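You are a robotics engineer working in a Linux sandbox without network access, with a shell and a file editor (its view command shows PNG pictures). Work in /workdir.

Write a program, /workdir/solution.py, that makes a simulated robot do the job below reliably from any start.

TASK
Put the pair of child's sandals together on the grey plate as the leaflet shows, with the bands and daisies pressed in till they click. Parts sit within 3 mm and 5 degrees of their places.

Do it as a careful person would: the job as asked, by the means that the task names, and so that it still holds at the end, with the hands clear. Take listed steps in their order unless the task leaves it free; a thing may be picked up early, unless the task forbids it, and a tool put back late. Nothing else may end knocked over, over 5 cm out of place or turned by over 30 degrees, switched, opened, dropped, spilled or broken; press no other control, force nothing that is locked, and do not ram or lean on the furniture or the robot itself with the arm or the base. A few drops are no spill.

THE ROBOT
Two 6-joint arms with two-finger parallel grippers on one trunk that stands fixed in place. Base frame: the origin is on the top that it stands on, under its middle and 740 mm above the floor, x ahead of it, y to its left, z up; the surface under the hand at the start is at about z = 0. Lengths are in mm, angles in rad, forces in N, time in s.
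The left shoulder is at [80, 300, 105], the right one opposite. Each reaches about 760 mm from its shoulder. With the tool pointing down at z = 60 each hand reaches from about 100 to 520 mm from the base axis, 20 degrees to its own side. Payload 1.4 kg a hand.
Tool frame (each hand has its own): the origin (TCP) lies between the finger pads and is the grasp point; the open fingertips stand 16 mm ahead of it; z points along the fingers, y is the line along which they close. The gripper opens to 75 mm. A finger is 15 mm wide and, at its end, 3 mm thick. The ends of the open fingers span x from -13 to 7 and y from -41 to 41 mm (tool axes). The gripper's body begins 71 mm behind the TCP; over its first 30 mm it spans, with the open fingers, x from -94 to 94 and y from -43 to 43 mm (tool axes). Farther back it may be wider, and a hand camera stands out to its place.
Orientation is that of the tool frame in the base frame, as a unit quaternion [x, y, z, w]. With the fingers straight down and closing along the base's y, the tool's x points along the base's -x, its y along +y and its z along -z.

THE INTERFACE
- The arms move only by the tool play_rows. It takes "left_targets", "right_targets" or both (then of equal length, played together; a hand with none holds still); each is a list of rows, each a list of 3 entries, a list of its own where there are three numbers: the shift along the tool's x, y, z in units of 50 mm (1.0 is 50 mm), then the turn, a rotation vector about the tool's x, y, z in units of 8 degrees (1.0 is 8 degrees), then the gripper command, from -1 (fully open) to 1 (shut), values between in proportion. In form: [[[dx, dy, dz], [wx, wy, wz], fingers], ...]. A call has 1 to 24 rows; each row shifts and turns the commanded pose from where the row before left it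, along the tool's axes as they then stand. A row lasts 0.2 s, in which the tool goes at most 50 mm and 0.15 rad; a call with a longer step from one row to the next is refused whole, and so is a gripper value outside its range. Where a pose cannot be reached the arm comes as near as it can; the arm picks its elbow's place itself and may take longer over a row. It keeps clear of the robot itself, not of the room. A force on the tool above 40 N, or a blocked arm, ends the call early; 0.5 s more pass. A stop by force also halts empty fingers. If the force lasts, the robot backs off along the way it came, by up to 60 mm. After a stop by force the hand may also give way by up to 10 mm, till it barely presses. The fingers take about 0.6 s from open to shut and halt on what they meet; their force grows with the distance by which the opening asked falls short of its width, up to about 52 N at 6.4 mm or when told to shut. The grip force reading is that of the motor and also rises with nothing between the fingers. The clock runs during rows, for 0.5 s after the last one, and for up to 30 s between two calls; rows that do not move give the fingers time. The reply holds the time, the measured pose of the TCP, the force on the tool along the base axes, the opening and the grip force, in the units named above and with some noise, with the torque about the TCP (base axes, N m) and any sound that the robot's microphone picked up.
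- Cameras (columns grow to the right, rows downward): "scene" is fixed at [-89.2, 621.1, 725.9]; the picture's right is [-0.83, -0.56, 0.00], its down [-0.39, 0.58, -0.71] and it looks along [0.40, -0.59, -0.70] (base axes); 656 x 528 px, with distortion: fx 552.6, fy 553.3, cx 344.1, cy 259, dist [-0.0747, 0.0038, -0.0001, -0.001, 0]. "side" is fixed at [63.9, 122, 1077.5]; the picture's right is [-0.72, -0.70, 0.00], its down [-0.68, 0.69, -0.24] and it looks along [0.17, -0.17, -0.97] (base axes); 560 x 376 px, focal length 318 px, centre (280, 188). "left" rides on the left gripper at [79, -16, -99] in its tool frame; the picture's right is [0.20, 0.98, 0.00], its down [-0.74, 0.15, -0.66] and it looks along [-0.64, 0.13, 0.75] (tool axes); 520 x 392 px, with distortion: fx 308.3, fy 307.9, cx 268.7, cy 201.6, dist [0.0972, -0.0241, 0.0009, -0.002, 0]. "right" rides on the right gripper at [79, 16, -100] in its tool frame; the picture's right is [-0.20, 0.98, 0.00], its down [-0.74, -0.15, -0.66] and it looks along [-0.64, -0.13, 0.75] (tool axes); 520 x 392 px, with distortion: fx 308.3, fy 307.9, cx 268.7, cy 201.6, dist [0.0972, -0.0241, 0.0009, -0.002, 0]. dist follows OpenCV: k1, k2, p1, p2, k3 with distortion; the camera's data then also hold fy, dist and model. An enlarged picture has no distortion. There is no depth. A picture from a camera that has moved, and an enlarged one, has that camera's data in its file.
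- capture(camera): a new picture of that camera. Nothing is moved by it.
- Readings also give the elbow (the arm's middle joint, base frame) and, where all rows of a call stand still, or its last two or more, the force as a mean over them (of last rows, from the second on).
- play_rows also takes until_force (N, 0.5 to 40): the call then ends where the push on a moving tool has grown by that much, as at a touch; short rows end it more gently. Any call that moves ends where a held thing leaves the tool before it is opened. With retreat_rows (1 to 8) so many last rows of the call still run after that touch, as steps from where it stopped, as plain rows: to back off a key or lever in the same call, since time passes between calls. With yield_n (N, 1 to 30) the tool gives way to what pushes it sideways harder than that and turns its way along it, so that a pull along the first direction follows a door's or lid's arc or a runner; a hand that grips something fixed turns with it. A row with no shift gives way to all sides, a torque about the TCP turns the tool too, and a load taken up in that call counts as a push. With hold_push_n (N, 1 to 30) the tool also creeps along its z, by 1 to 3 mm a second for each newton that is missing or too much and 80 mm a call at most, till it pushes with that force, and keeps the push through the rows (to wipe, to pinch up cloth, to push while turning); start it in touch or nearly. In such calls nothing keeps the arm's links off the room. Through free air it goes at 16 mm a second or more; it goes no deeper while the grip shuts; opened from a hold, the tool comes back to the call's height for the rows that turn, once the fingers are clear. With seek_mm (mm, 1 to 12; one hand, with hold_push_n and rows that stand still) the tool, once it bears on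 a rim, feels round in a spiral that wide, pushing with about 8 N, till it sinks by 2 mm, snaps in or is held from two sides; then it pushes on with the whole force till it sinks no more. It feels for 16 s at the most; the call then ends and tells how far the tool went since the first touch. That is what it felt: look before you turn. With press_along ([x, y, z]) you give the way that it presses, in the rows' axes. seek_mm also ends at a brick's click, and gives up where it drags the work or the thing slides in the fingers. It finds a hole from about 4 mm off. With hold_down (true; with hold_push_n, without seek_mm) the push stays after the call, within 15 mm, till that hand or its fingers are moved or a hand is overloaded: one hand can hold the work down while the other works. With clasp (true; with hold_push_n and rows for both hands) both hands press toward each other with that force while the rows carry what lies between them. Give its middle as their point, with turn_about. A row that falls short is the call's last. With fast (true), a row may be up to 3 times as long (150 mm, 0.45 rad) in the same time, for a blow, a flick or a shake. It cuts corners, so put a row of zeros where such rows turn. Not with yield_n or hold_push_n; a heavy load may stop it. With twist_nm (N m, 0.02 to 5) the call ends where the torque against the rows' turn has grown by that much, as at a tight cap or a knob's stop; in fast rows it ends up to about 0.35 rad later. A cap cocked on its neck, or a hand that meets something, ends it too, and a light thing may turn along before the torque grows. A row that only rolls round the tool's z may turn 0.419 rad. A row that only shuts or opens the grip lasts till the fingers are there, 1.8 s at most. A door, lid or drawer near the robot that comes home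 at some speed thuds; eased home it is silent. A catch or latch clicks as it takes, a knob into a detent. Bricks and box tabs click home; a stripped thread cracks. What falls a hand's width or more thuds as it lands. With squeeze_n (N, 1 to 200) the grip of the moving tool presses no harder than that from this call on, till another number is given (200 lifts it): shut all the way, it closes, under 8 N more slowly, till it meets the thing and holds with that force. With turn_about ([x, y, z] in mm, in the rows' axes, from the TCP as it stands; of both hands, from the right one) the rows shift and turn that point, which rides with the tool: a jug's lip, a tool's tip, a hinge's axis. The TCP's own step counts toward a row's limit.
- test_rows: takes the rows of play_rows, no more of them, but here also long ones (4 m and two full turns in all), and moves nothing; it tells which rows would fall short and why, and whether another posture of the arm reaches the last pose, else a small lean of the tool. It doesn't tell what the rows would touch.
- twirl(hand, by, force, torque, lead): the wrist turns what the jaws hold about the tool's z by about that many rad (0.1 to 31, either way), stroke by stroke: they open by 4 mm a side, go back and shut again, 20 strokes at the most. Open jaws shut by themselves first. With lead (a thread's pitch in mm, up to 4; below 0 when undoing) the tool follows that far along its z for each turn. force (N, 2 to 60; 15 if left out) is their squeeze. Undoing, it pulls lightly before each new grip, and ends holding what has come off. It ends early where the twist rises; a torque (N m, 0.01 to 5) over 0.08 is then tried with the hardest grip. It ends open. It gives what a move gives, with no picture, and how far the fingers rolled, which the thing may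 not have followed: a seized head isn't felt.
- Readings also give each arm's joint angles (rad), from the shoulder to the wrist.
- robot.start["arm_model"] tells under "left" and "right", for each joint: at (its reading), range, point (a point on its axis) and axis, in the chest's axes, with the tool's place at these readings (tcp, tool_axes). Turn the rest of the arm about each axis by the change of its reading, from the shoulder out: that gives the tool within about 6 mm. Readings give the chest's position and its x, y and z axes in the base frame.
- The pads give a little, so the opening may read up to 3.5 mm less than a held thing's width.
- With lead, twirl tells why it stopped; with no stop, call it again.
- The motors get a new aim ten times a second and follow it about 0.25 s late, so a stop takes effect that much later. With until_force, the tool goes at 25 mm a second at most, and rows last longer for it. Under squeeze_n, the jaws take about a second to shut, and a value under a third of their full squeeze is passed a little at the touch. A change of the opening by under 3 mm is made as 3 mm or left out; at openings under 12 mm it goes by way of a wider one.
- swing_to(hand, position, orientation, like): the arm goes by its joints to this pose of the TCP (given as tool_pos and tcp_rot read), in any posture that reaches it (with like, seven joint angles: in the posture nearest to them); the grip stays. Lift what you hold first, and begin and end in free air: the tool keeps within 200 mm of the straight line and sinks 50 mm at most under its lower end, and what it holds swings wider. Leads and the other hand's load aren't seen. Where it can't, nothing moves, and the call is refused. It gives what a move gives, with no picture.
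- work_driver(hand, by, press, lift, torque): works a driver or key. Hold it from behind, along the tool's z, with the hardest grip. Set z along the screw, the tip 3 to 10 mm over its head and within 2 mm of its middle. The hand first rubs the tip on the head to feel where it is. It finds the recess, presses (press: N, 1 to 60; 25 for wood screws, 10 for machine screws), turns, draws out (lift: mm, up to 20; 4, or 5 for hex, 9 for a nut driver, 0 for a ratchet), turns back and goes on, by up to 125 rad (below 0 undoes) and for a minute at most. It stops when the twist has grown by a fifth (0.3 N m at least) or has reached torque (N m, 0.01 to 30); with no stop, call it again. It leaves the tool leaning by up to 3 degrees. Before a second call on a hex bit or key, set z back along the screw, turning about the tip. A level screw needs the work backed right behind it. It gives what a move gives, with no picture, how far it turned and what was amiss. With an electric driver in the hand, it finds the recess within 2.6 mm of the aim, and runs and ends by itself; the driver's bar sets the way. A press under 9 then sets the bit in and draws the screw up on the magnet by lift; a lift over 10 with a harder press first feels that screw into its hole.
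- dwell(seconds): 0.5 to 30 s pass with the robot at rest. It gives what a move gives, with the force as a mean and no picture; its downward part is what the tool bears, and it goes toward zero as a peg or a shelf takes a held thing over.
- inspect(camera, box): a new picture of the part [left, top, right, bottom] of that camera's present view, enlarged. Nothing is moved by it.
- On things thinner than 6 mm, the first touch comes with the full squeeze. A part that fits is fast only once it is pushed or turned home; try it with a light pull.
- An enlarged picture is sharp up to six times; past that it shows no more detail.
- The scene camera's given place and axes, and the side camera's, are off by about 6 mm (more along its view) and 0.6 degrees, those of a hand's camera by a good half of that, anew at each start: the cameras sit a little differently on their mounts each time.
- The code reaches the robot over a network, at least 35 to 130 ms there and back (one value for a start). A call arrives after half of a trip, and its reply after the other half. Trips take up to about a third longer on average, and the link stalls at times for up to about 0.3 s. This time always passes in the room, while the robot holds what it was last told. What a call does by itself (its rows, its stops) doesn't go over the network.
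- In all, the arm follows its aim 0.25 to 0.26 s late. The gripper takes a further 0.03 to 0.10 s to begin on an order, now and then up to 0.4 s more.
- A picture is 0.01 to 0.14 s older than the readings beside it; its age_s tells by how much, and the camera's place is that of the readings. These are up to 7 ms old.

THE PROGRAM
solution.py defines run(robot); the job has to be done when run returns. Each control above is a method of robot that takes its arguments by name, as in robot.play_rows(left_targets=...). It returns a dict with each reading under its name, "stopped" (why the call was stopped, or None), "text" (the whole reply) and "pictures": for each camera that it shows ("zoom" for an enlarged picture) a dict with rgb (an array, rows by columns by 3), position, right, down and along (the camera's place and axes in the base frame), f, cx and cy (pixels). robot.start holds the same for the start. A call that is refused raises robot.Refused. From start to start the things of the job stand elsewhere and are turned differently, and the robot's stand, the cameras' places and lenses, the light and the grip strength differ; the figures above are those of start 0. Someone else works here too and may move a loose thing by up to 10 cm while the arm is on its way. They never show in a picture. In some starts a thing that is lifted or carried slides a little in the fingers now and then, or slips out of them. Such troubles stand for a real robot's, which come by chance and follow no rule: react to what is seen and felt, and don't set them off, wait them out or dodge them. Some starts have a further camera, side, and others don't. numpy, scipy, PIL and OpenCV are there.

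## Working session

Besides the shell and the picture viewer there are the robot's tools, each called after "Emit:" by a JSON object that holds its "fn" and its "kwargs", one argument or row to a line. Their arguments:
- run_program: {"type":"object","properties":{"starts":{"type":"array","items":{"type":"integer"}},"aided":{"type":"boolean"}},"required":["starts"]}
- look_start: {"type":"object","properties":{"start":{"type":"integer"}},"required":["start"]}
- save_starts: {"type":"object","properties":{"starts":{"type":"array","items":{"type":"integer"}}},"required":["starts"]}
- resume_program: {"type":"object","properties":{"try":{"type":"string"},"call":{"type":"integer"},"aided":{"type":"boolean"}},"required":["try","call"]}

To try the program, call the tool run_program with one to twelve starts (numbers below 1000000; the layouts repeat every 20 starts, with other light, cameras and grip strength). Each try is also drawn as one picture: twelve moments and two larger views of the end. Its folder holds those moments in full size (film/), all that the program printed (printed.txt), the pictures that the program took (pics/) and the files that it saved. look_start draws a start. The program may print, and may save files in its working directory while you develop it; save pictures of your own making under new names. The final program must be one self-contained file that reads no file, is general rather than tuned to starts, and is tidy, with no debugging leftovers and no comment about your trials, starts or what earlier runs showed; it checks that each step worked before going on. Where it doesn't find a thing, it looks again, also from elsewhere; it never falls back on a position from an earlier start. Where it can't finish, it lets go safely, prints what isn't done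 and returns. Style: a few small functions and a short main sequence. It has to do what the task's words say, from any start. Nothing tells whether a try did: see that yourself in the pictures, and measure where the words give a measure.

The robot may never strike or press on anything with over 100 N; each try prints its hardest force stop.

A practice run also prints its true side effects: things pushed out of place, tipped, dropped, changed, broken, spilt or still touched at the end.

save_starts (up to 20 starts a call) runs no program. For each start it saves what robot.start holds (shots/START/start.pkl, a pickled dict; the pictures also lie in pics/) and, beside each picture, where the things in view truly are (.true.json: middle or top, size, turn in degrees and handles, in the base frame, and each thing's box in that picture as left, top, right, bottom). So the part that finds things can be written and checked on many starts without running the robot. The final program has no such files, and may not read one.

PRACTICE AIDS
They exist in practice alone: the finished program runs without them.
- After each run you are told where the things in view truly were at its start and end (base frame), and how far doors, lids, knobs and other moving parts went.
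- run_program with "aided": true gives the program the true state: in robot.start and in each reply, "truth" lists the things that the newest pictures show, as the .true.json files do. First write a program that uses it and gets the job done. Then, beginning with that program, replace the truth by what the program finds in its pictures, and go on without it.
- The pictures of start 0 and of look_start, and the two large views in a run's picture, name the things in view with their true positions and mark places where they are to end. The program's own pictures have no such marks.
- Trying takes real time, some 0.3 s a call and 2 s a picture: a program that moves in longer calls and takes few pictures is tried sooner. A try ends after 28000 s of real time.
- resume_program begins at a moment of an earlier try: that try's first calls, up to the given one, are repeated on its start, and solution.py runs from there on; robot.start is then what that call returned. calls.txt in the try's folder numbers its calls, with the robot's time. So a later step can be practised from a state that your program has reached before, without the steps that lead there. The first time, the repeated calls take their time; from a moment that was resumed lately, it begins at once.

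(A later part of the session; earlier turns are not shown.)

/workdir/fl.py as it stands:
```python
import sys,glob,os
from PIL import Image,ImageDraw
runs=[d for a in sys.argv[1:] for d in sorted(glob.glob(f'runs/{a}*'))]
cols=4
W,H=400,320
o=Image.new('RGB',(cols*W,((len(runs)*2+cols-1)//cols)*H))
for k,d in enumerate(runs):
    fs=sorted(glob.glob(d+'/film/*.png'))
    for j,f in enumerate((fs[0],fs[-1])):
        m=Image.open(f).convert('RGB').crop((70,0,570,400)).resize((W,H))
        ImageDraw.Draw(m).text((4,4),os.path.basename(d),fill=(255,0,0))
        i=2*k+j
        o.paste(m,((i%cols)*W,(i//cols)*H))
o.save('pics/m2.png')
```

Emit:
{"fn": "run_program", "kwargs": {
  "starts": [158,159,160,161,162,163,164,165,166,167,168,170]
}}

```text
start 158: the program ran to its end; ended at 1071 s after 921 calls; force stops 0; side effects: none; picture: runs/066_start158/film.png
truly, at the start (base frame, mm): sandal assembly plate middle [280.0, -75.0, 8.0], turned -90.0 degrees; left sandal tread middle [273.0, 107.0, 29.0], turned 0.0 degrees; left cork platform middle [273.0, 207.0, 23.0], turned 0.0 degrees; left footbed middle [273.0, 307.0, 19.0], turned 0.0 degrees; right sandal tread middle [262.0, -255.0, 29.0], turned 2.0 degrees; right cork platform middle [267.0, -355.0, 23.0], turned 2.0 degrees; right footbed middle [271.0, -455.0, 19.0], turned 2.0 degrees; instep band middle [451.0, 318.0, 40.0], turned 0.0 degrees; middle band middle [437.0, 56.0, 16.0], turned 90.0 degrees; left toe band middle [457.0, -55.0, 8.0], turned -105.0 degrees; daisy stud middle [400.0, 158.0, 21.0], turned -90.0 degrees; instep band middle [459.0, -517.0, 13.0], turned -86.0 degrees; middle band middle [440.0, -243.0, 32.0], turned 2.0 degrees; right toe band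 middle [445.0, -353.0, 31.0], turned 2.0 degrees; daisy stud middle [391.0, -300.0, 21.0], turned -88.0 degrees; right sandal parts board middle [308.0, -354.0, 11.0], turned -88.0 degrees
truly, at the end (base frame, mm): sandal assembly plate middle [280.0, -75.0, 8.0], turned -90.0 degrees; left sandal tread middle [281.0, -24.0, 21.0], turned -1.0 degrees; left cork platform middle [280.0, -24.0, 21.0], turned -1.0 degrees; left footbed middle [280.0, -24.0, 31.0], turned 0.0 degrees; right sandal tread middle [280.0, -125.0, 21.0], turned 0.0 degrees; right cork platform middle [280.0, -125.0, 21.0], turned 0.0 degrees; right footbed middle [280.0, -125.0, 31.0], turned 0.0 degrees; instep band middle [274.0, -20.0, 51.0], turned 180.0 degrees; middle band middle [314.0, -24.0, 43.0], turned -1.0 degrees; left toe band middle [353.0, -27.0, 42.0], turned -1.0 degrees; daisy stud middle [353.0, -27.0, 64.0], turned -90.0 degrees; instep band middle [274.0, -129.0, 51.0], turned 179.0 degrees; middle band middle [314.0, -126.0, 43.0], turned 180.0 degrees; right toe band middle [353.0, -123.0, 42.0], turned 0.0 degrees; daisy stud middle [353.0, -123.0, 64.0], turned 150.0 degrees; duster middle [214.0, 455.0, 19.0], its own corners [[283.0, 500.0, 1.0], [262.0, 426.0, 18.0], [124.0, 404.0, 1.0], [127.0, 486.0, 11.0]], 24% lying open
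Both sandals are put together.

start 159: the program ran to its end; ended at 946 s after 856 calls; force stops 0; side effects: none; picture: runs/066_start159/film.png
truly, at the start (base frame, mm): sandal assembly plate middle [271.0, 135.0, 8.0], turned -92.0 degrees; left sandal tread middle [273.0, 307.0, 29.0], turned 0.0 degrees; left cork platform middle [273.0, 407.0, 23.0], turned 0.0 degrees; left footbed middle [273.0, 507.0, 19.0], turned 0.0 degrees; right sandal tread middle [273.0, -57.0, 29.0], turned 0.0 degrees; right cork platform middle [273.0, -157.0, 23.0], turned 0.0 degrees; right footbed middle [273.0, -257.0, 19.0], turned 0.0 degrees; instep band middle [446.0, 548.0, 20.0], turned -98.0 degrees; middle band middle [451.0, 303.0, 32.0], turned 0.0 degrees; left toe band middle [499.0, 433.0, 8.0], turned 71.0 degrees; daisy stud middle [400.0, 358.0, 21.0], turned -90.0 degrees; instep band middle [484.0, -336.0, 8.0], turned -64.0 degrees; middle band middle [451.0, -53.0, 32.0], turned 0.0 degrees; right toe band middle [451.0, -163.0, 31.0], turned 0.0 degrees; daisy stud middle [409.0, -52.0, 15.0], turned -123.0 degrees; left sandal parts board middle [315.0, 408.0, 11.0], turned -90.0 degrees
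truly, at the end (base frame, mm): sandal assembly plate middle [271.0, 135.0, 8.0], turned -92.0 degrees; left sandal tread middle [271.0, 185.0, 21.0], turned -2.0 degrees; left cork platform middle [271.0, 185.0, 21.0], turned -2.0 degrees; left footbed middle [271.0, 184.0, 31.0], turned -2.0 degrees; right sandal tread middle [269.0, 86.0, 21.0], turned -2.0 degrees; right cork platform middle [270.0, 85.0, 21.0], turned -2.0 degrees; right footbed middle [270.0, 85.0, 31.0], turned -2.0 degrees; instep band middle [265.0, 189.0, 51.0], turned 178.0 degrees; middle band middle [304.0, 184.0, 43.0], turned -2.0 degrees; left toe band middle [343.0, 180.0, 42.0], turned -2.0 degrees; daisy stud middle [343.0, 180.0, 64.0], turned 88.0 degrees; instep band middle [263.0, 82.0, 51.0], turned 177.0 degrees; middle band middle [303.0, 84.0, 43.0], turned -3.0 degrees; right toe band middle [342.0, 84.0, 42.0], turned -2.0 degrees; daisy stud middle [342.0, 84.0, 64.0], turned -92.0 degrees; left sandal parts board middle [316.0, 408.0, 11.0], turned -90.0 degrees
Both sandals are put together.

start 160: the program ran to its end; ended at 1140 s after 973 calls; force stops 0; side effects: none; picture: runs/066_start160/film.png
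truly, at the start (base frame, mm): sandal assembly plate middle [310.0, -40.0, 8.0], turned -90.0 degrees; left sandal tread middle [277.0, 95.0, 25.0], turned 23.0 degrees; left cork platform middle [301.0, 240.0, 23.0], turned 5.0 degrees; left footbed middle [293.0, 340.0, 19.0], turned 5.0 degrees; right sandal tread middle [285.0, -170.0, 29.0], turned 142.0 degrees; right cork platform middle [303.0, -322.0, 23.0], turned 0.0 degrees; right footbed middle [303.0, -422.0, 19.0], turned 0.0 degrees; instep band middle [553.0, 379.0, 8.0], turned -93.0 degrees; middle band middle [487.0, 151.0, 32.0], turned 5.0 degrees; left toe band middle [585.0, 272.0, 8.0], turned 119.0 degrees; daisy stud middle [434.0, 274.0, 15.0], turned -36.0 degrees; instep band middle [485.0, -379.0, 19.0], turned -74.0 degrees; middle band middle [481.0, -218.0, 32.0], turned 0.0 degrees; right toe band middle [563.0, -312.0, 8.0], turned 92.0 degrees; daisy stud middle [439.0, -245.0, 15.0], turned -131.0 degrees; right sandal parts board middle [345.0, -323.0, 11.0], turned -90.0 degrees
truly, at the end (base frame, mm): sandal assembly plate middle [310.0, -40.0, 8.0], turned -90.0 degrees; left sandal tread middle [310.0, 10.0, 21.0], turned 0.0 degrees; left cork platform middle [309.0, 11.0, 21.0], turned 0.0 degrees; left footbed middle [309.0, 10.0, 31.0], turned 0.0 degrees; right sandal tread middle [310.0, -91.0, 21.0], turned 0.0 degrees; right cork platform middle [310.0, -91.0, 21.0], turned 0.0 degrees; right footbed middle [309.0, -91.0, 31.0], turned 0.0 degrees; instep band middle [303.0, 14.0, 51.0], turned -179.0 degrees; middle band middle [343.0, 11.0, 43.0], turned 0.0 degrees; left toe band middle [382.0, 9.0, 42.0], turned 0.0 degrees; daisy stud middle [382.0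, 9.0, 64.0], turned -29.0 degrees; instep band middle [303.0, -95.0, 51.0], turned 0.0 degrees; middle band middle [343.0, -91.0, 43.0], turned -180.0 degrees; right toe band middle [382.0, -89.0, 42.0], turned 0.0 degrees; daisy stud middle [382.0, -89.0, 64.0], turned 88.0 degrees; duster middle [264.0, 505.0, 19.0], its own corners [[333.0, 550.0, 1.0], [312.0, 476.0, 18.0], [174.0, 454.0, 1.0], [177.0, 536.0, 11.0]], 24% lying open
Both sandals are put together.

start 161: the program ran to its end; ended at 1109 s after 937 calls; force stops 0; side effects: none; picture: runs/066_start161/film.png
truly, at the start (base frame, mm): sandal assembly plate middle [287.0, 30.0, 8.0], turned -86.0 degrees; left sandal tread middle [273.0, 207.0, 29.0], turned 0.0 degrees; left cork platform middle [273.0, 307.0, 23.0], turned 0.0 degrees; left footbed middle [273.0, 407.0, 19.0], turned 0.0 degrees; right sandal tread middle [273.0, -157.0, 29.0], turned 0.0 degrees; right cork platform middle [273.0, -257.0, 23.0], turned 0.0 degrees; right footbed middle [273.0, -357.0, 19.0], turned 0.0 degrees; instep band middle [457.0, 396.0, 19.0], turned -76.0 degrees; middle band middle [451.0, 203.0, 32.0], turned 0.0 degrees; left toe band middle [515.0, 290.0, 8.0], turned 169.0 degrees; daisy stud middle [423.0, 291.0, 15.0], turned 108.0 degrees; instep band middle [440.0, -454.0, 8.0], turned 74.0 degrees; middle band middle [451.0, -153.0, 32.0], turned 0.0 degrees; right toe band middle [451.0, -263.0, 31.0], turned 0.0 degrees; daisy stud middle [408.0, -157.0, 15.0], turned 69.0 degrees; left sandal parts board middle [315.0, 308.0, 11.0], turned -90.0 degrees
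truly, at the end (base frame, mm): sandal assembly plate middle [287.0, 30.0, 8.0], turned -86.0 degrees; left sandal tread middle [284.0, 80.0, 21.0], turned 4.0 degrees; left cork platform middle [284.0, 80.0, 21.0], turned 4.0 degrees; left footbed middle [284.0, 80.0, 31.0], turned 4.0 degrees; right sandal tread middle [289.0, -20.0, 21.0], turned 4.0 degrees; right cork platform middle [289.0, -19.0, 21.0], turned 4.0 degrees; right footbed middle [290.0, -20.0, 31.0], turned 4.0 degrees; instep band middle [277.0, 83.0, 51.0], turned 4.0 degrees; middle band middle [317.0, 83.0, 43.0], turned -176.0 degrees; left toe band middle [356.0, 84.0, 42.0], turned -176.0 degrees; daisy stud middle [356.0, 84.0, 64.0], turned 95.0 degrees; instep band middle [283.0, -24.0, 51.0], turned 4.0 degrees; middle band middle [322.0, -17.0, 43.0], turned 4.0 degrees; right toe band middle [361.0, -12.0, 42.0], turned 4.0 degrees; daisy stud middle [361.0, -12.0, 64.0], turned 93.0 degrees; left sandal parts board middle [315.0, 308.0, 11.0], turned -90.0 degrees
Both sandals are put together.

start 162: the program ran to its end; ended at 1122 s after 974 calls; force stops 0; side effects: none; picture: runs/066_start162/film.png
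truly, at the start (base frame, mm): sandal assembly plate middle [252.0, 9.0, 8.0], turned -89.0 degrees; left sandal tread middle [255.0, 208.0, 29.0], turned -3.0 degrees; left cork platform middle [260.0, 308.0, 23.0], turned -3.0 degrees; left footbed middle [265.0, 408.0, 19.0], turned -3.0 degrees; right sandal tread middle [316.0, -103.0, 28.0], turned 7.0 degrees; right cork platform middle [273.0, -257.0, 23.0], turned 0.0 degrees; right footbed middle [273.0, -357.0, 19.0], turned 0.0 degrees; instep band middle [452.0, 440.0, 14.0], turned -135.0 degrees; middle band middle [494.0, 277.0, 8.0], turned -147.0 degrees; left toe band middle [438.0, 305.0, 31.0], turned -3.0 degrees; daisy stud middle [419.0, 392.0, 15.0], turned 42.0 degrees; instep band middle [503.0, -331.0, 9.0], turned -171.0 degrees; middle band middle [494.0, -439.0, 8.0], turned -53.0 degrees; right toe band middle [451.0, -263.0, 31.0], turned 0.0 degrees; daisy stud middle [409.0, -235.0, 15.0], turned 159.0 degrees; left sandal parts board middle [302.0, 307.0, 11.0], turned -93.0 degrees
truly, at the end (base frame, mm): sandal assembly plate middle [252.0, 9.0, 8.0], turned -89.0 degrees; left sandal tread middle [251.0, 60.0, 21.0], turned 1.0 degrees; left cork platform middle [251.0, 59.0, 21.0], turned 1.0 degrees; left footbed middle [251.0, 59.0, 31.0], turned 1.0 degrees; right sandal tread middle [253.0, -41.0, 21.0], turned 0.0 degrees; right cork platform middle [252.0, -41.0, 21.0], turned 0.0 degrees; right footbed middle [252.0, -41.0, 31.0], turned 0.0 degrees; instep band middle [244.0, 63.0, 51.0], turned 1.0 degrees; middle band middle [284.0, 60.0, 43.0], turned 1.0 degrees; left toe band middle [323.0, 59.0, 42.0], turned -179.0 degrees; daisy stud middle [323.0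, 59.0, 64.0], turned 91.0 degrees; instep band middle [246.0, -45.0, 51.0], turned 180.0 degrees; middle band middle [286.0, -42.0, 43.0], turned 0.0 degrees; right toe band middle [325.0, -39.0, 42.0], turned 180.0 degrees; daisy stud middle [325.0, -39.0, 64.0], turned 32.0 degrees; left sandal parts board middle [302.0, 307.0, 11.0], turned -93.0 degrees
Both sandals are put together.

start 163: the program ran to its end; ended at 1098 s after 915 calls; force stops 0; side effects: none; picture: runs/066_start163/film.png
truly, at the start (base frame, mm): sandal assembly plate middle [311.0, 77.0, 8.0], turned -87.0 degrees; left sandal tread middle [235.0, 227.0, 25.0], turned -17.0 degrees; left cork platform middle [323.0, 357.0, 23.0], turned 0.0 degrees; left footbed middle [323.0, 457.0, 19.0], turned 0.0 degrees; right sandal tread middle [282.0, -75.0, 27.0], turned 18.0 degrees; right cork platform middle [321.0, -207.0, 23.0], turned 0.0 degrees; right footbed middle [321.0, -307.0, 19.0], turned 0.0 degrees; instep band middle [533.0, 436.0, 13.0], turned -152.0 degrees; middle band middle [501.0, 253.0, 32.0], turned 0.0 degrees; left toe band middle [507.0, 352.0, 20.0], turned -77.0 degrees; daisy stud middle [450.0, 308.0, 21.0], turned -90.0 degrees; instep band middle [520.0, -395.0, 8.0], turned 123.0 degrees; middle band middle [499.0, -102.0, 32.0], turned 0.0 degrees; right toe band middle [499.0, -212.0, 31.0], turned 0.0 degrees; daisy stud middle [455.0, -248.0, 15.0], turned 154.0 degrees; left sandal parts board middle [365.0, 358.0, 11.0], turned -90.0 degrees
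truly, at the end (base frame, mm): sandal assembly plate middle [311.0, 77.0, 8.0], turned -87.0 degrees; left sandal tread middle [309.0, 128.0, 21.0], turned 3.0 degrees; left cork platform middle [309.0, 128.0, 21.0], turned 2.0 degrees; left footbed middle [309.0, 128.0, 31.0], turned 2.0 degrees; right sandal tread middle [314.0, 27.0, 21.0], turned 2.0 degrees; right cork platform middle [314.0, 27.0, 21.0], turned 2.0 degrees; right footbed middle [314.0, 27.0, 31.0], turned 2.0 degrees; instep band middle [303.0, 131.0, 51.0], turned -178.0 degrees; middle band middle [343.0, 129.0, 43.0], turned -178.0 degrees; left toe band middle [382.0, 128.0, 42.0], turned -178.0 degrees; daisy stud middle [382.0, 128.0, 64.0], turned -88.0 degrees; instep band middle [307.0, 23.0, 51.0], turned 2.0 degrees; middle band middle [347.0, 28.0, 43.0], turned 3.0 degrees; right toe band middle [386.0, 32.0, 42.0], turned 2.0 degrees; daisy stud middle [386.0, 32.0, 64.0], turned -148.0 degrees; left sandal parts board middle [365.0, 358.0, 11.0], turned -90.0 degrees
Both sandals are put together.

start 164: the program ran to its end; ended at 1174 s after 1018 calls; force stops 0; side effects: none; picture: runs/066_start164/film.png
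truly, at the start (base frame, mm): sandal assembly plate middle [280.0, -25.0, 8.0], turned -90.0 degrees; left sandal tread middle [205.0, 102.0, 25.0], turned 149.0 degrees; left cork platform middle [273.0, 251.0, 23.0], turned 0.0 degrees; left footbed middle [274.0, 351.0, 19.0], turned 0.0 degrees; right sandal tread middle [304.0, -161.0, 26.0], turned 173.0 degrees; right cork platform middle [273.0, -307.0, 23.0], turned 0.0 degrees; right footbed middle [273.0, -407.0, 19.0], turned 0.0 degrees; instep band middle [480.0, 411.0, 8.0], turned 42.0 degrees; middle band middle [451.0, 145.0, 32.0], turned 0.0 degrees; left toe band middle [451.0, 255.0, 31.0], turned 0.0 degrees; daisy stud middle [388.0, 167.0, 15.0], turned 93.0 degrees; instep band middle [451.0, -418.0, 40.0], turned 0.0 degrees; middle band middle [451.0, -203.0, 32.0], turned 0.0 degrees; right toe band middle [412.0, -328.0, 16.0], turned -64.0 degrees; daisy stud middle [409.0, -443.0, 15.0], turned -144.0 degrees; right sandal parts board middle [315.0, -308.0, 11.0], turned -90.0 degrees
truly, at the end (base frame, mm): sandal assembly plate middle [280.0, -25.0, 8.0], turned -90.0 degrees; left sandal tread middle [280.0, 25.0, 21.0], turned -1.0 degrees; left cork platform middle [280.0, 25.0, 21.0], turned -1.0 degrees; left footbed middle [280.0, 25.0, 31.0], turned -1.0 degrees; right sandal tread middle [280.0, -76.0, 21.0], turned 0.0 degrees; right cork platform middle [280.0, -75.0, 21.0], turned 0.0 degrees; right footbed middle [280.0, -76.0, 31.0], turned 0.0 degrees; instep band middle [273.0, 29.0, 51.0], turned 0.0 degrees; middle band middle [313.0, 25.0, 43.0], turned -1.0 degrees; left toe band middle [352.0, 22.0, 42.0], turned -1.0 degrees; daisy stud middle [352.0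, 22.0, 64.0], turned 150.0 degrees; instep band middle [274.0, -79.0, 51.0], turned 0.0 degrees; middle band middle [314.0, -76.0, 43.0], turned 180.0 degrees; right toe band middle [353.0, -74.0, 42.0], turned 0.0 degrees; daisy stud middle [353.0, -74.0, 64.0], turned -90.0 degrees; duster middle [214.0, 505.0, 19.0], its own corners [[283.0, 550.0, 1.0], [262.0, 476.0, 18.0], [124.0, 454.0, 1.0], [127.0, 536.0, 11.0]], 24% lying open
Both sandals are put together.

start 165: the program ran to its end; ended at 1146 s after 952 calls; force stops 0; side effects: none; picture: runs/066_start165/film.png
truly, at the start (base frame, mm): sandal assembly plate middle [267.0, -71.0, 8.0], turned -89.0 degrees; left sandal tread middle [188.0, 54.0, 25.0], turned 35.0 degrees; left cork platform middle [257.0, 211.0, 23.0], turned 1.0 degrees; left footbed middle [256.0, 311.0, 19.0], turned 1.0 degrees; right sandal tread middle [296.0, -215.0, 25.0], turned 7.0 degrees; right cork platform middle [274.0, -365.0, 23.0], turned 1.0 degrees; right footbed middle [275.0, -465.0, 19.0], turned 1.0 degrees; instep band middle [407.0, 365.0, 13.0], turned -132.0 degrees; middle band middle [436.0, 109.0, 32.0], turned 1.0 degrees; left toe band middle [545.0, 198.0, 8.0], turned 82.0 degrees; daisy stud middle [348.0, 69.0, 15.0], turned -19.0 degrees; instep band middle [463.0, -466.0, 20.0], turned -19.0 degrees; middle band middle [450.0, -258.0, 32.0], turned 1.0 degrees; right toe band middle [453.0, -415.0, 15.0], turned -40.0 degrees; daisy stud middle [394.0, -294.0, 15.0], turned 7.0 degrees; right sandal parts board middle [316.0, -365.0, 11.0], turned -89.0 degrees
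truly, at the end (base frame, mm): sandal assembly plate middle [267.0, -71.0, 8.0], turned -89.0 degrees; left sandal tread middle [266.0, -21.0, 21.0], turned 1.0 degrees; left cork platform middle [266.0, -21.0, 21.0], turned 1.0 degrees; left footbed middle [266.0, -22.0, 31.0], turned 1.0 degrees; right sandal tread middle [267.0, -122.0, 21.0], turned 0.0 degrees; right cork platform middle [267.0, -122.0, 21.0], turned 0.0 degrees; right footbed middle [267.0, -122.0, 31.0], turned 0.0 degrees; instep band middle [260.0, -18.0, 51.0], turned -180.0 degrees; middle band middle [300.0, -21.0, 43.0], turned 0.0 degrees; left toe band middle [339.0, -23.0, 42.0], turned 0.0 degrees; daisy stud middle [339.0, -23.0, 64.0], turned -89.0 degrees; instep band middle [261.0, -126.0, 51.0], turned 0.0 degrees; middle band middle [301.0, -122.0, 43.0], turned -180.0 degrees; right toe band middle [340.0, -120.0, 42.0], turned 0.0 degrees; daisy stud middle [340.0, -120.0, 64.0], turned 30.0 degrees; duster middle [214.0, 455.0, 19.0], its own corners [[283.0, 500.0, 1.0], [262.0, 426.0, 18.0], [124.0, 404.0, 1.0], [127.0, 486.0, 11.0]], 24% lying open
Both sandals are put together.

start 166: the program ran to its end; ended at 1050 s after 926 calls; force stops 0; side effects: none; picture: runs/066_start166/film.png
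truly, at the start (base frame, mm): sandal assembly plate middle [327.0, -9.0, 8.0], turned -90.0 degrees; left sandal tread middle [319.0, 192.0, 29.0], turned 1.0 degrees; left cork platform middle [317.0, 292.0, 23.0], turned 1.0 degrees; left footbed middle [314.0, 392.0, 19.0], turned 1.0 degrees; right sandal tread middle [292.0, -130.0, 26.0], turned -143.0 degrees; right cork platform middle [320.0, -291.0, 23.0], turned 0.0 degrees; right footbed middle [320.0, -391.0, 19.0], turned 0.0 degrees; instep band middle [500.0, 422.0, 23.0], turned 68.0 degrees; middle band middle [582.0, 305.0, 8.0], turned 63.0 degrees; left toe band middle [494.0, 302.0, 31.0], turned 1.0 degrees; daisy stud middle [471.0, 196.0, 15.0], turned 120.0 degrees; instep band middle [463.0, -355.0, 16.0], turned 59.0 degrees; middle band middle [498.0, -187.0, 32.0], turned 0.0 degrees; right toe band middle [498.0, -297.0, 31.0], turned 0.0 degrees; daisy stud middle [447.0, -242.0, 21.0], turned -90.0 degrees; left sandal parts board middle [359.0, 293.0, 11.0], turned -89.0 degrees
truly, at the end (base frame, mm): sandal assembly plate middle [327.0, -9.0, 8.0], turned -90.0 degrees; left sandal tread middle [328.0, 42.0, 21.0], turned 0.0 degrees; left cork platform middle [328.0, 42.0, 21.0], turned 0.0 degrees; left footbed middle [328.0, 42.0, 31.0], turned 0.0 degrees; right sandal tread middle [328.0, -60.0, 21.0], turned 0.0 degrees; right cork platform middle [328.0, -60.0, 21.0], turned 0.0 degrees; right footbed middle [328.0, -60.0, 31.0], turned 0.0 degrees; instep band middle [321.0, 46.0, 51.0], turned 180.0 degrees; middle band middle [361.0, 42.0, 43.0], turned 0.0 degrees; left toe band middle [400.0, 40.0, 42.0], turned 0.0 degrees; daisy stud middle [400.0, 40.0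, 64.0], turned 90.0 degrees; instep band middle [322.0, -64.0, 51.0], turned -180.0 degrees; middle band middle [362.0, -60.0, 43.0], turned 0.0 degrees; right toe band middle [401.0, -58.0, 42.0], turned 0.0 degrees; daisy stud middle [401.0, -58.0, 64.0], turned -30.0 degrees; left sandal parts board middle [359.0, 293.0, 11.0], turned -89.0 degrees
Both sandals are put together.

start 167: the program ran to its end; ended at 1220 s after 1096 calls; force stops 0; side effects: none; picture: runs/066_start167/film.png
truly, at the start (base frame, mm): sandal assembly plate middle [303.0, 61.0, 8.0], turned -90.0 degrees; left sandal tread middle [323.0, 257.0, 29.0], turned 0.0 degrees; left cork platform middle [323.0, 357.0, 23.0], turned 0.0 degrees; left footbed middle [323.0, 457.0, 19.0], turned 0.0 degrees; right sandal tread middle [238.0, -68.0, 24.0], turned -16.0 degrees; right cork platform middle [313.0, -216.0, 23.0], turned 1.0 degrees; right footbed middle [315.0, -316.0, 19.0], turned 1.0 degrees; instep band middle [578.0, 465.0, 8.0], turned 160.0 degrees; middle band middle [467.0, 203.0, 13.0], turned -50.0 degrees; left toe band middle [585.0, 358.0, 8.0], turned 26.0 degrees; daisy stud middle [453.0, 384.0, 15.0], turned 178.0 degrees; instep band middle [493.0, -322.0, 40.0], turned 1.0 degrees; middle band middle [488.0, -107.0, 32.0], turned 1.0 degrees; right toe band middle [491.0, -217.0, 31.0], turned 1.0 degrees; daisy stud middle [446.0, -231.0, 15.0], turned 105.0 degrees; left sandal parts board middle [365.0, 358.0, 11.0], turned -90.0 degrees
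truly, at the end (base frame, mm): sandal assembly plate middle [303.0, 61.0, 8.0], turned -90.0 degrees; left sandal tread middle [304.0, 111.0, 21.0], turned 0.0 degrees; left cork platform middle [303.0, 111.0, 21.0], turned 0.0 degrees; left footbed middle [303.0, 111.0, 31.0], turned 0.0 degrees; right sandal tread middle [303.0, 12.0, 21.0], turned 0.0 degrees; right cork platform middle [303.0, 11.0, 21.0], turned 0.0 degrees; right footbed middle [303.0, 11.0, 31.0], turned 0.0 degrees; instep band middle [297.0, 115.0, 51.0], turned 0.0 degrees; middle band middle [337.0, 111.0, 43.0], turned 180.0 degrees; left toe band middle [376.0, 109.0, 42.0], turned 0.0 degrees; daisy stud middle [376.0, 109.0, 64.0], turned -90.0 degrees; instep band middle [297.0, 8.0, 51.0], turned 180.0 degrees; middle band middle [337.0, 11.0, 43.0], turned 0.0 degrees; right toe band middle [376.0, 13.0, 42.0], turned 0.0 degrees; daisy stud middle [376.0, 13.0, 64.0], turned 89.0 degrees; left sandal parts board middle [365.0, 358.0, 11.0], turned -90.0 degrees
Both sandals are put together.

start 168: the program ran to its end; ended at 1148 s after 999 calls; force stops 0; side effects: none; picture: runs/066_start168/film.png
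truly, at the start (base frame, mm): sandal assembly plate middle [259.0, -20.0, 8.0], turned -90.0 degrees; left sandal tread middle [270.0, 160.0, 29.0], turned 0.0 degrees; left cork platform middle [271.0, 260.0, 23.0], turned 0.0 degrees; left footbed middle [272.0, 360.0, 19.0], turned 0.0 degrees; right sandal tread middle [273.0, -207.0, 29.0], turned 0.0 degrees; right cork platform middle [273.0, -307.0, 23.0], turned 0.0 degrees; right footbed middle [273.0, -407.0, 19.0], turned 0.0 degrees; instep band middle [513.0, 361.0, 8.0], turned -152.0 degrees; middle band middle [412.0, 20.0, 8.0], turned 3.0 degrees; left toe band middle [517.0, 260.0, 8.0], turned 15.0 degrees; daisy stud middle [410.0, 117.0, 15.0], turned 54.0 degrees; instep band middle [459.0, -439.0, 19.0], turned 105.0 degrees; middle band middle [451.0, -203.0, 32.0], turned 0.0 degrees; right toe band middle [451.0, -313.0, 31.0], turned 0.0 degrees; daisy stud middle [411.0, -170.0, 15.0], turned 117.0 degrees; right sandal parts board middle [315.0, -308.0, 11.0], turned -90.0 degrees
truly, at the end (base frame, mm): sandal assembly plate middle [259.0, -20.0, 8.0], turned -90.0 degrees; left sandal tread middle [260.0, 30.0, 21.0], turned 0.0 degrees; left cork platform middle [260.0, 30.0, 21.0], turned 0.0 degrees; left footbed middle [260.0, 30.0, 31.0], turned 0.0 degrees; right sandal tread middle [260.0, -70.0, 21.0], turned 0.0 degrees; right cork platform middle [260.0, -70.0, 21.0], turned 0.0 degrees; right footbed middle [260.0, -70.0, 31.0], turned 0.0 degrees; instep band middle [253.0, 33.0, 51.0], turned 180.0 degrees; middle band middle [293.0, 30.0, 43.0], turned -180.0 degrees; left toe band middle [332.0, 28.0, 42.0], turned 1.0 degrees; daisy stud middle [332.0,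 28.0, 64.0], turned 30.0 degrees; instep band middle [254.0, -74.0, 51.0], turned 180.0 degrees; middle band middle [294.0, -70.0, 43.0], turned 0.0 degrees; right toe band middle [332.0, -68.0, 42.0], turned 0.0 degrees; daisy stud middle [332.0, -68.0, 64.0], turned 150.0 degrees; duster middle [214.0, 505.0, 19.0], its own corners [[283.0, 550.0, 1.0], [262.0, 476.0, 18.0], [124.0, 454.0, 1.0], [127.0, 536.0, 11.0]], 24% lying open
Both sandals are put together.

start 170: the program ran to its end; ended at 1280 s after 1081 calls; force stops 0; side effects: none; picture: runs/066_start170/film.png
truly, at the start (base frame, mm): sandal assembly plate middle [330.0, -75.0, 8.0], turned -90.0 degrees; left sandal tread middle [275.0, 54.0, 26.0], turned 42.0 degrees; left cork platform middle [323.0, 207.0, 23.0], turned 0.0 degrees; left footbed middle [323.0, 307.0, 19.0], turned 0.0 degrees; right sandal tread middle [269.0, -236.0, 26.0], turned -179.0 degrees; right cork platform middle [317.0, -365.0, 23.0], turned 3.0 degrees; right footbed middle [322.0, -465.0, 19.0], turned 3.0 degrees; instep band middle [478.0, 372.0, 13.0], turned -114.0 degrees; middle band middle [501.0, 103.0, 32.0], turned 0.0 degrees; left toe band middle [546.0, 220.0, 25.0], turned 86.0 degrees; daisy stud middle [462.0, 93.0, 15.0], turned -29.0 degrees; instep band middle [553.0, -469.0, 8.0], turned -166.0 degrees; middle band middle [490.0, -252.0, 32.0], turned 3.0 degrees; right toe band middle [495.0, -362.0, 31.0], turned 3.0 degrees; daisy stud middle [453.0, -300.0, 17.0], turned -92.0 degrees; right sandal parts board middle [359.0, -363.0, 11.0], turned -87.0 degrees
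truly, at the end (base frame, mm): sandal assembly plate middle [330.0, -75.0, 8.0], turned -90.0 degrees; left sandal tread middle [331.0, -25.0, 21.0], turned 0.0 degrees; left cork platform middle [330.0, -25.0, 21.0], turned 0.0 degrees; left footbed middle [330.0, -25.0, 31.0], turned 0.0 degrees; right sandal tread middle [330.0, -124.0, 21.0], turned 1.0 degrees; right cork platform middle [331.0, -124.0, 21.0], turned 1.0 degrees; right footbed middle [331.0, -124.0, 31.0], turned 1.0 degrees; instep band middle [324.0, -21.0, 51.0], turned 0.0 degrees; middle band middle [364.0, -24.0, 43.0], turned 0.0 degrees; left toe band middle [403.0, -26.0, 42.0], turned -179.0 degrees; daisy stud middle [403.0, -26.0, 64.0], turned -29.0 degrees; instep band middle [325.0, -128.0, 51.0], turned 1.0 degrees; middle band middle [364.0, -124.0, 43.0], turned 1.0 degrees; right toe band middle [403.0, -121.0, 42.0], turned -179.0 degrees; daisy stud middle [403.0, -121.0, 64.0], turned -89.0 degrees; duster middle [264.0, 455.0, 19.0], its own corners [[333.0, 500.0, 1.0], [312.0, 426.0, 18.0], [174.0, 404.0, 1.0], [177.0, 486.0, 11.0]], 24% lying open
Both sandals are put together.
```

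```bash
cd /workdir; sed -n '1,3p;500,503p' runs/066_start167/calls.txt | cut -c1-200; for d in runs/066_start*; do echo $d $(grep -o -i -E "snap|click|thud|pop|crack|left the tool" $d/calls.txt | sort | uniq -c | tr -s ' \n' ' '); done; python fl.py 066; cmp solution.py runs/066_start170/solution.py && echo same; ls runs/066_start170 runs/066_start170/film
```

```text
1 3.1 s play_rows
2 3.9 s play_rows
3 5.2 s play_rows
500 570.1 s inspect
501 573.8 s play_rows
502 574.6 s play_rows
503 574.7 s inspect
runs/066_start158
runs/066_start159
runs/066_start160
runs/066_start161
runs/066_start162
runs/066_start163
runs/066_start164
runs/066_start165
runs/066_start166
runs/066_start167
runs/066_start168
runs/066_start170
same
runs/066_start170:
calls.txt
film
film.png
pics
printed.txt
solution.py

runs/066_start170/film:
00_0s.png
01_35s.png
02_84s.png
03_152s.png
04_216s.png
05_306s.png
06_469s.png
07_646s.png
08_795s.png
09_929s.png
10_1144s.png
11_1280s.png
```

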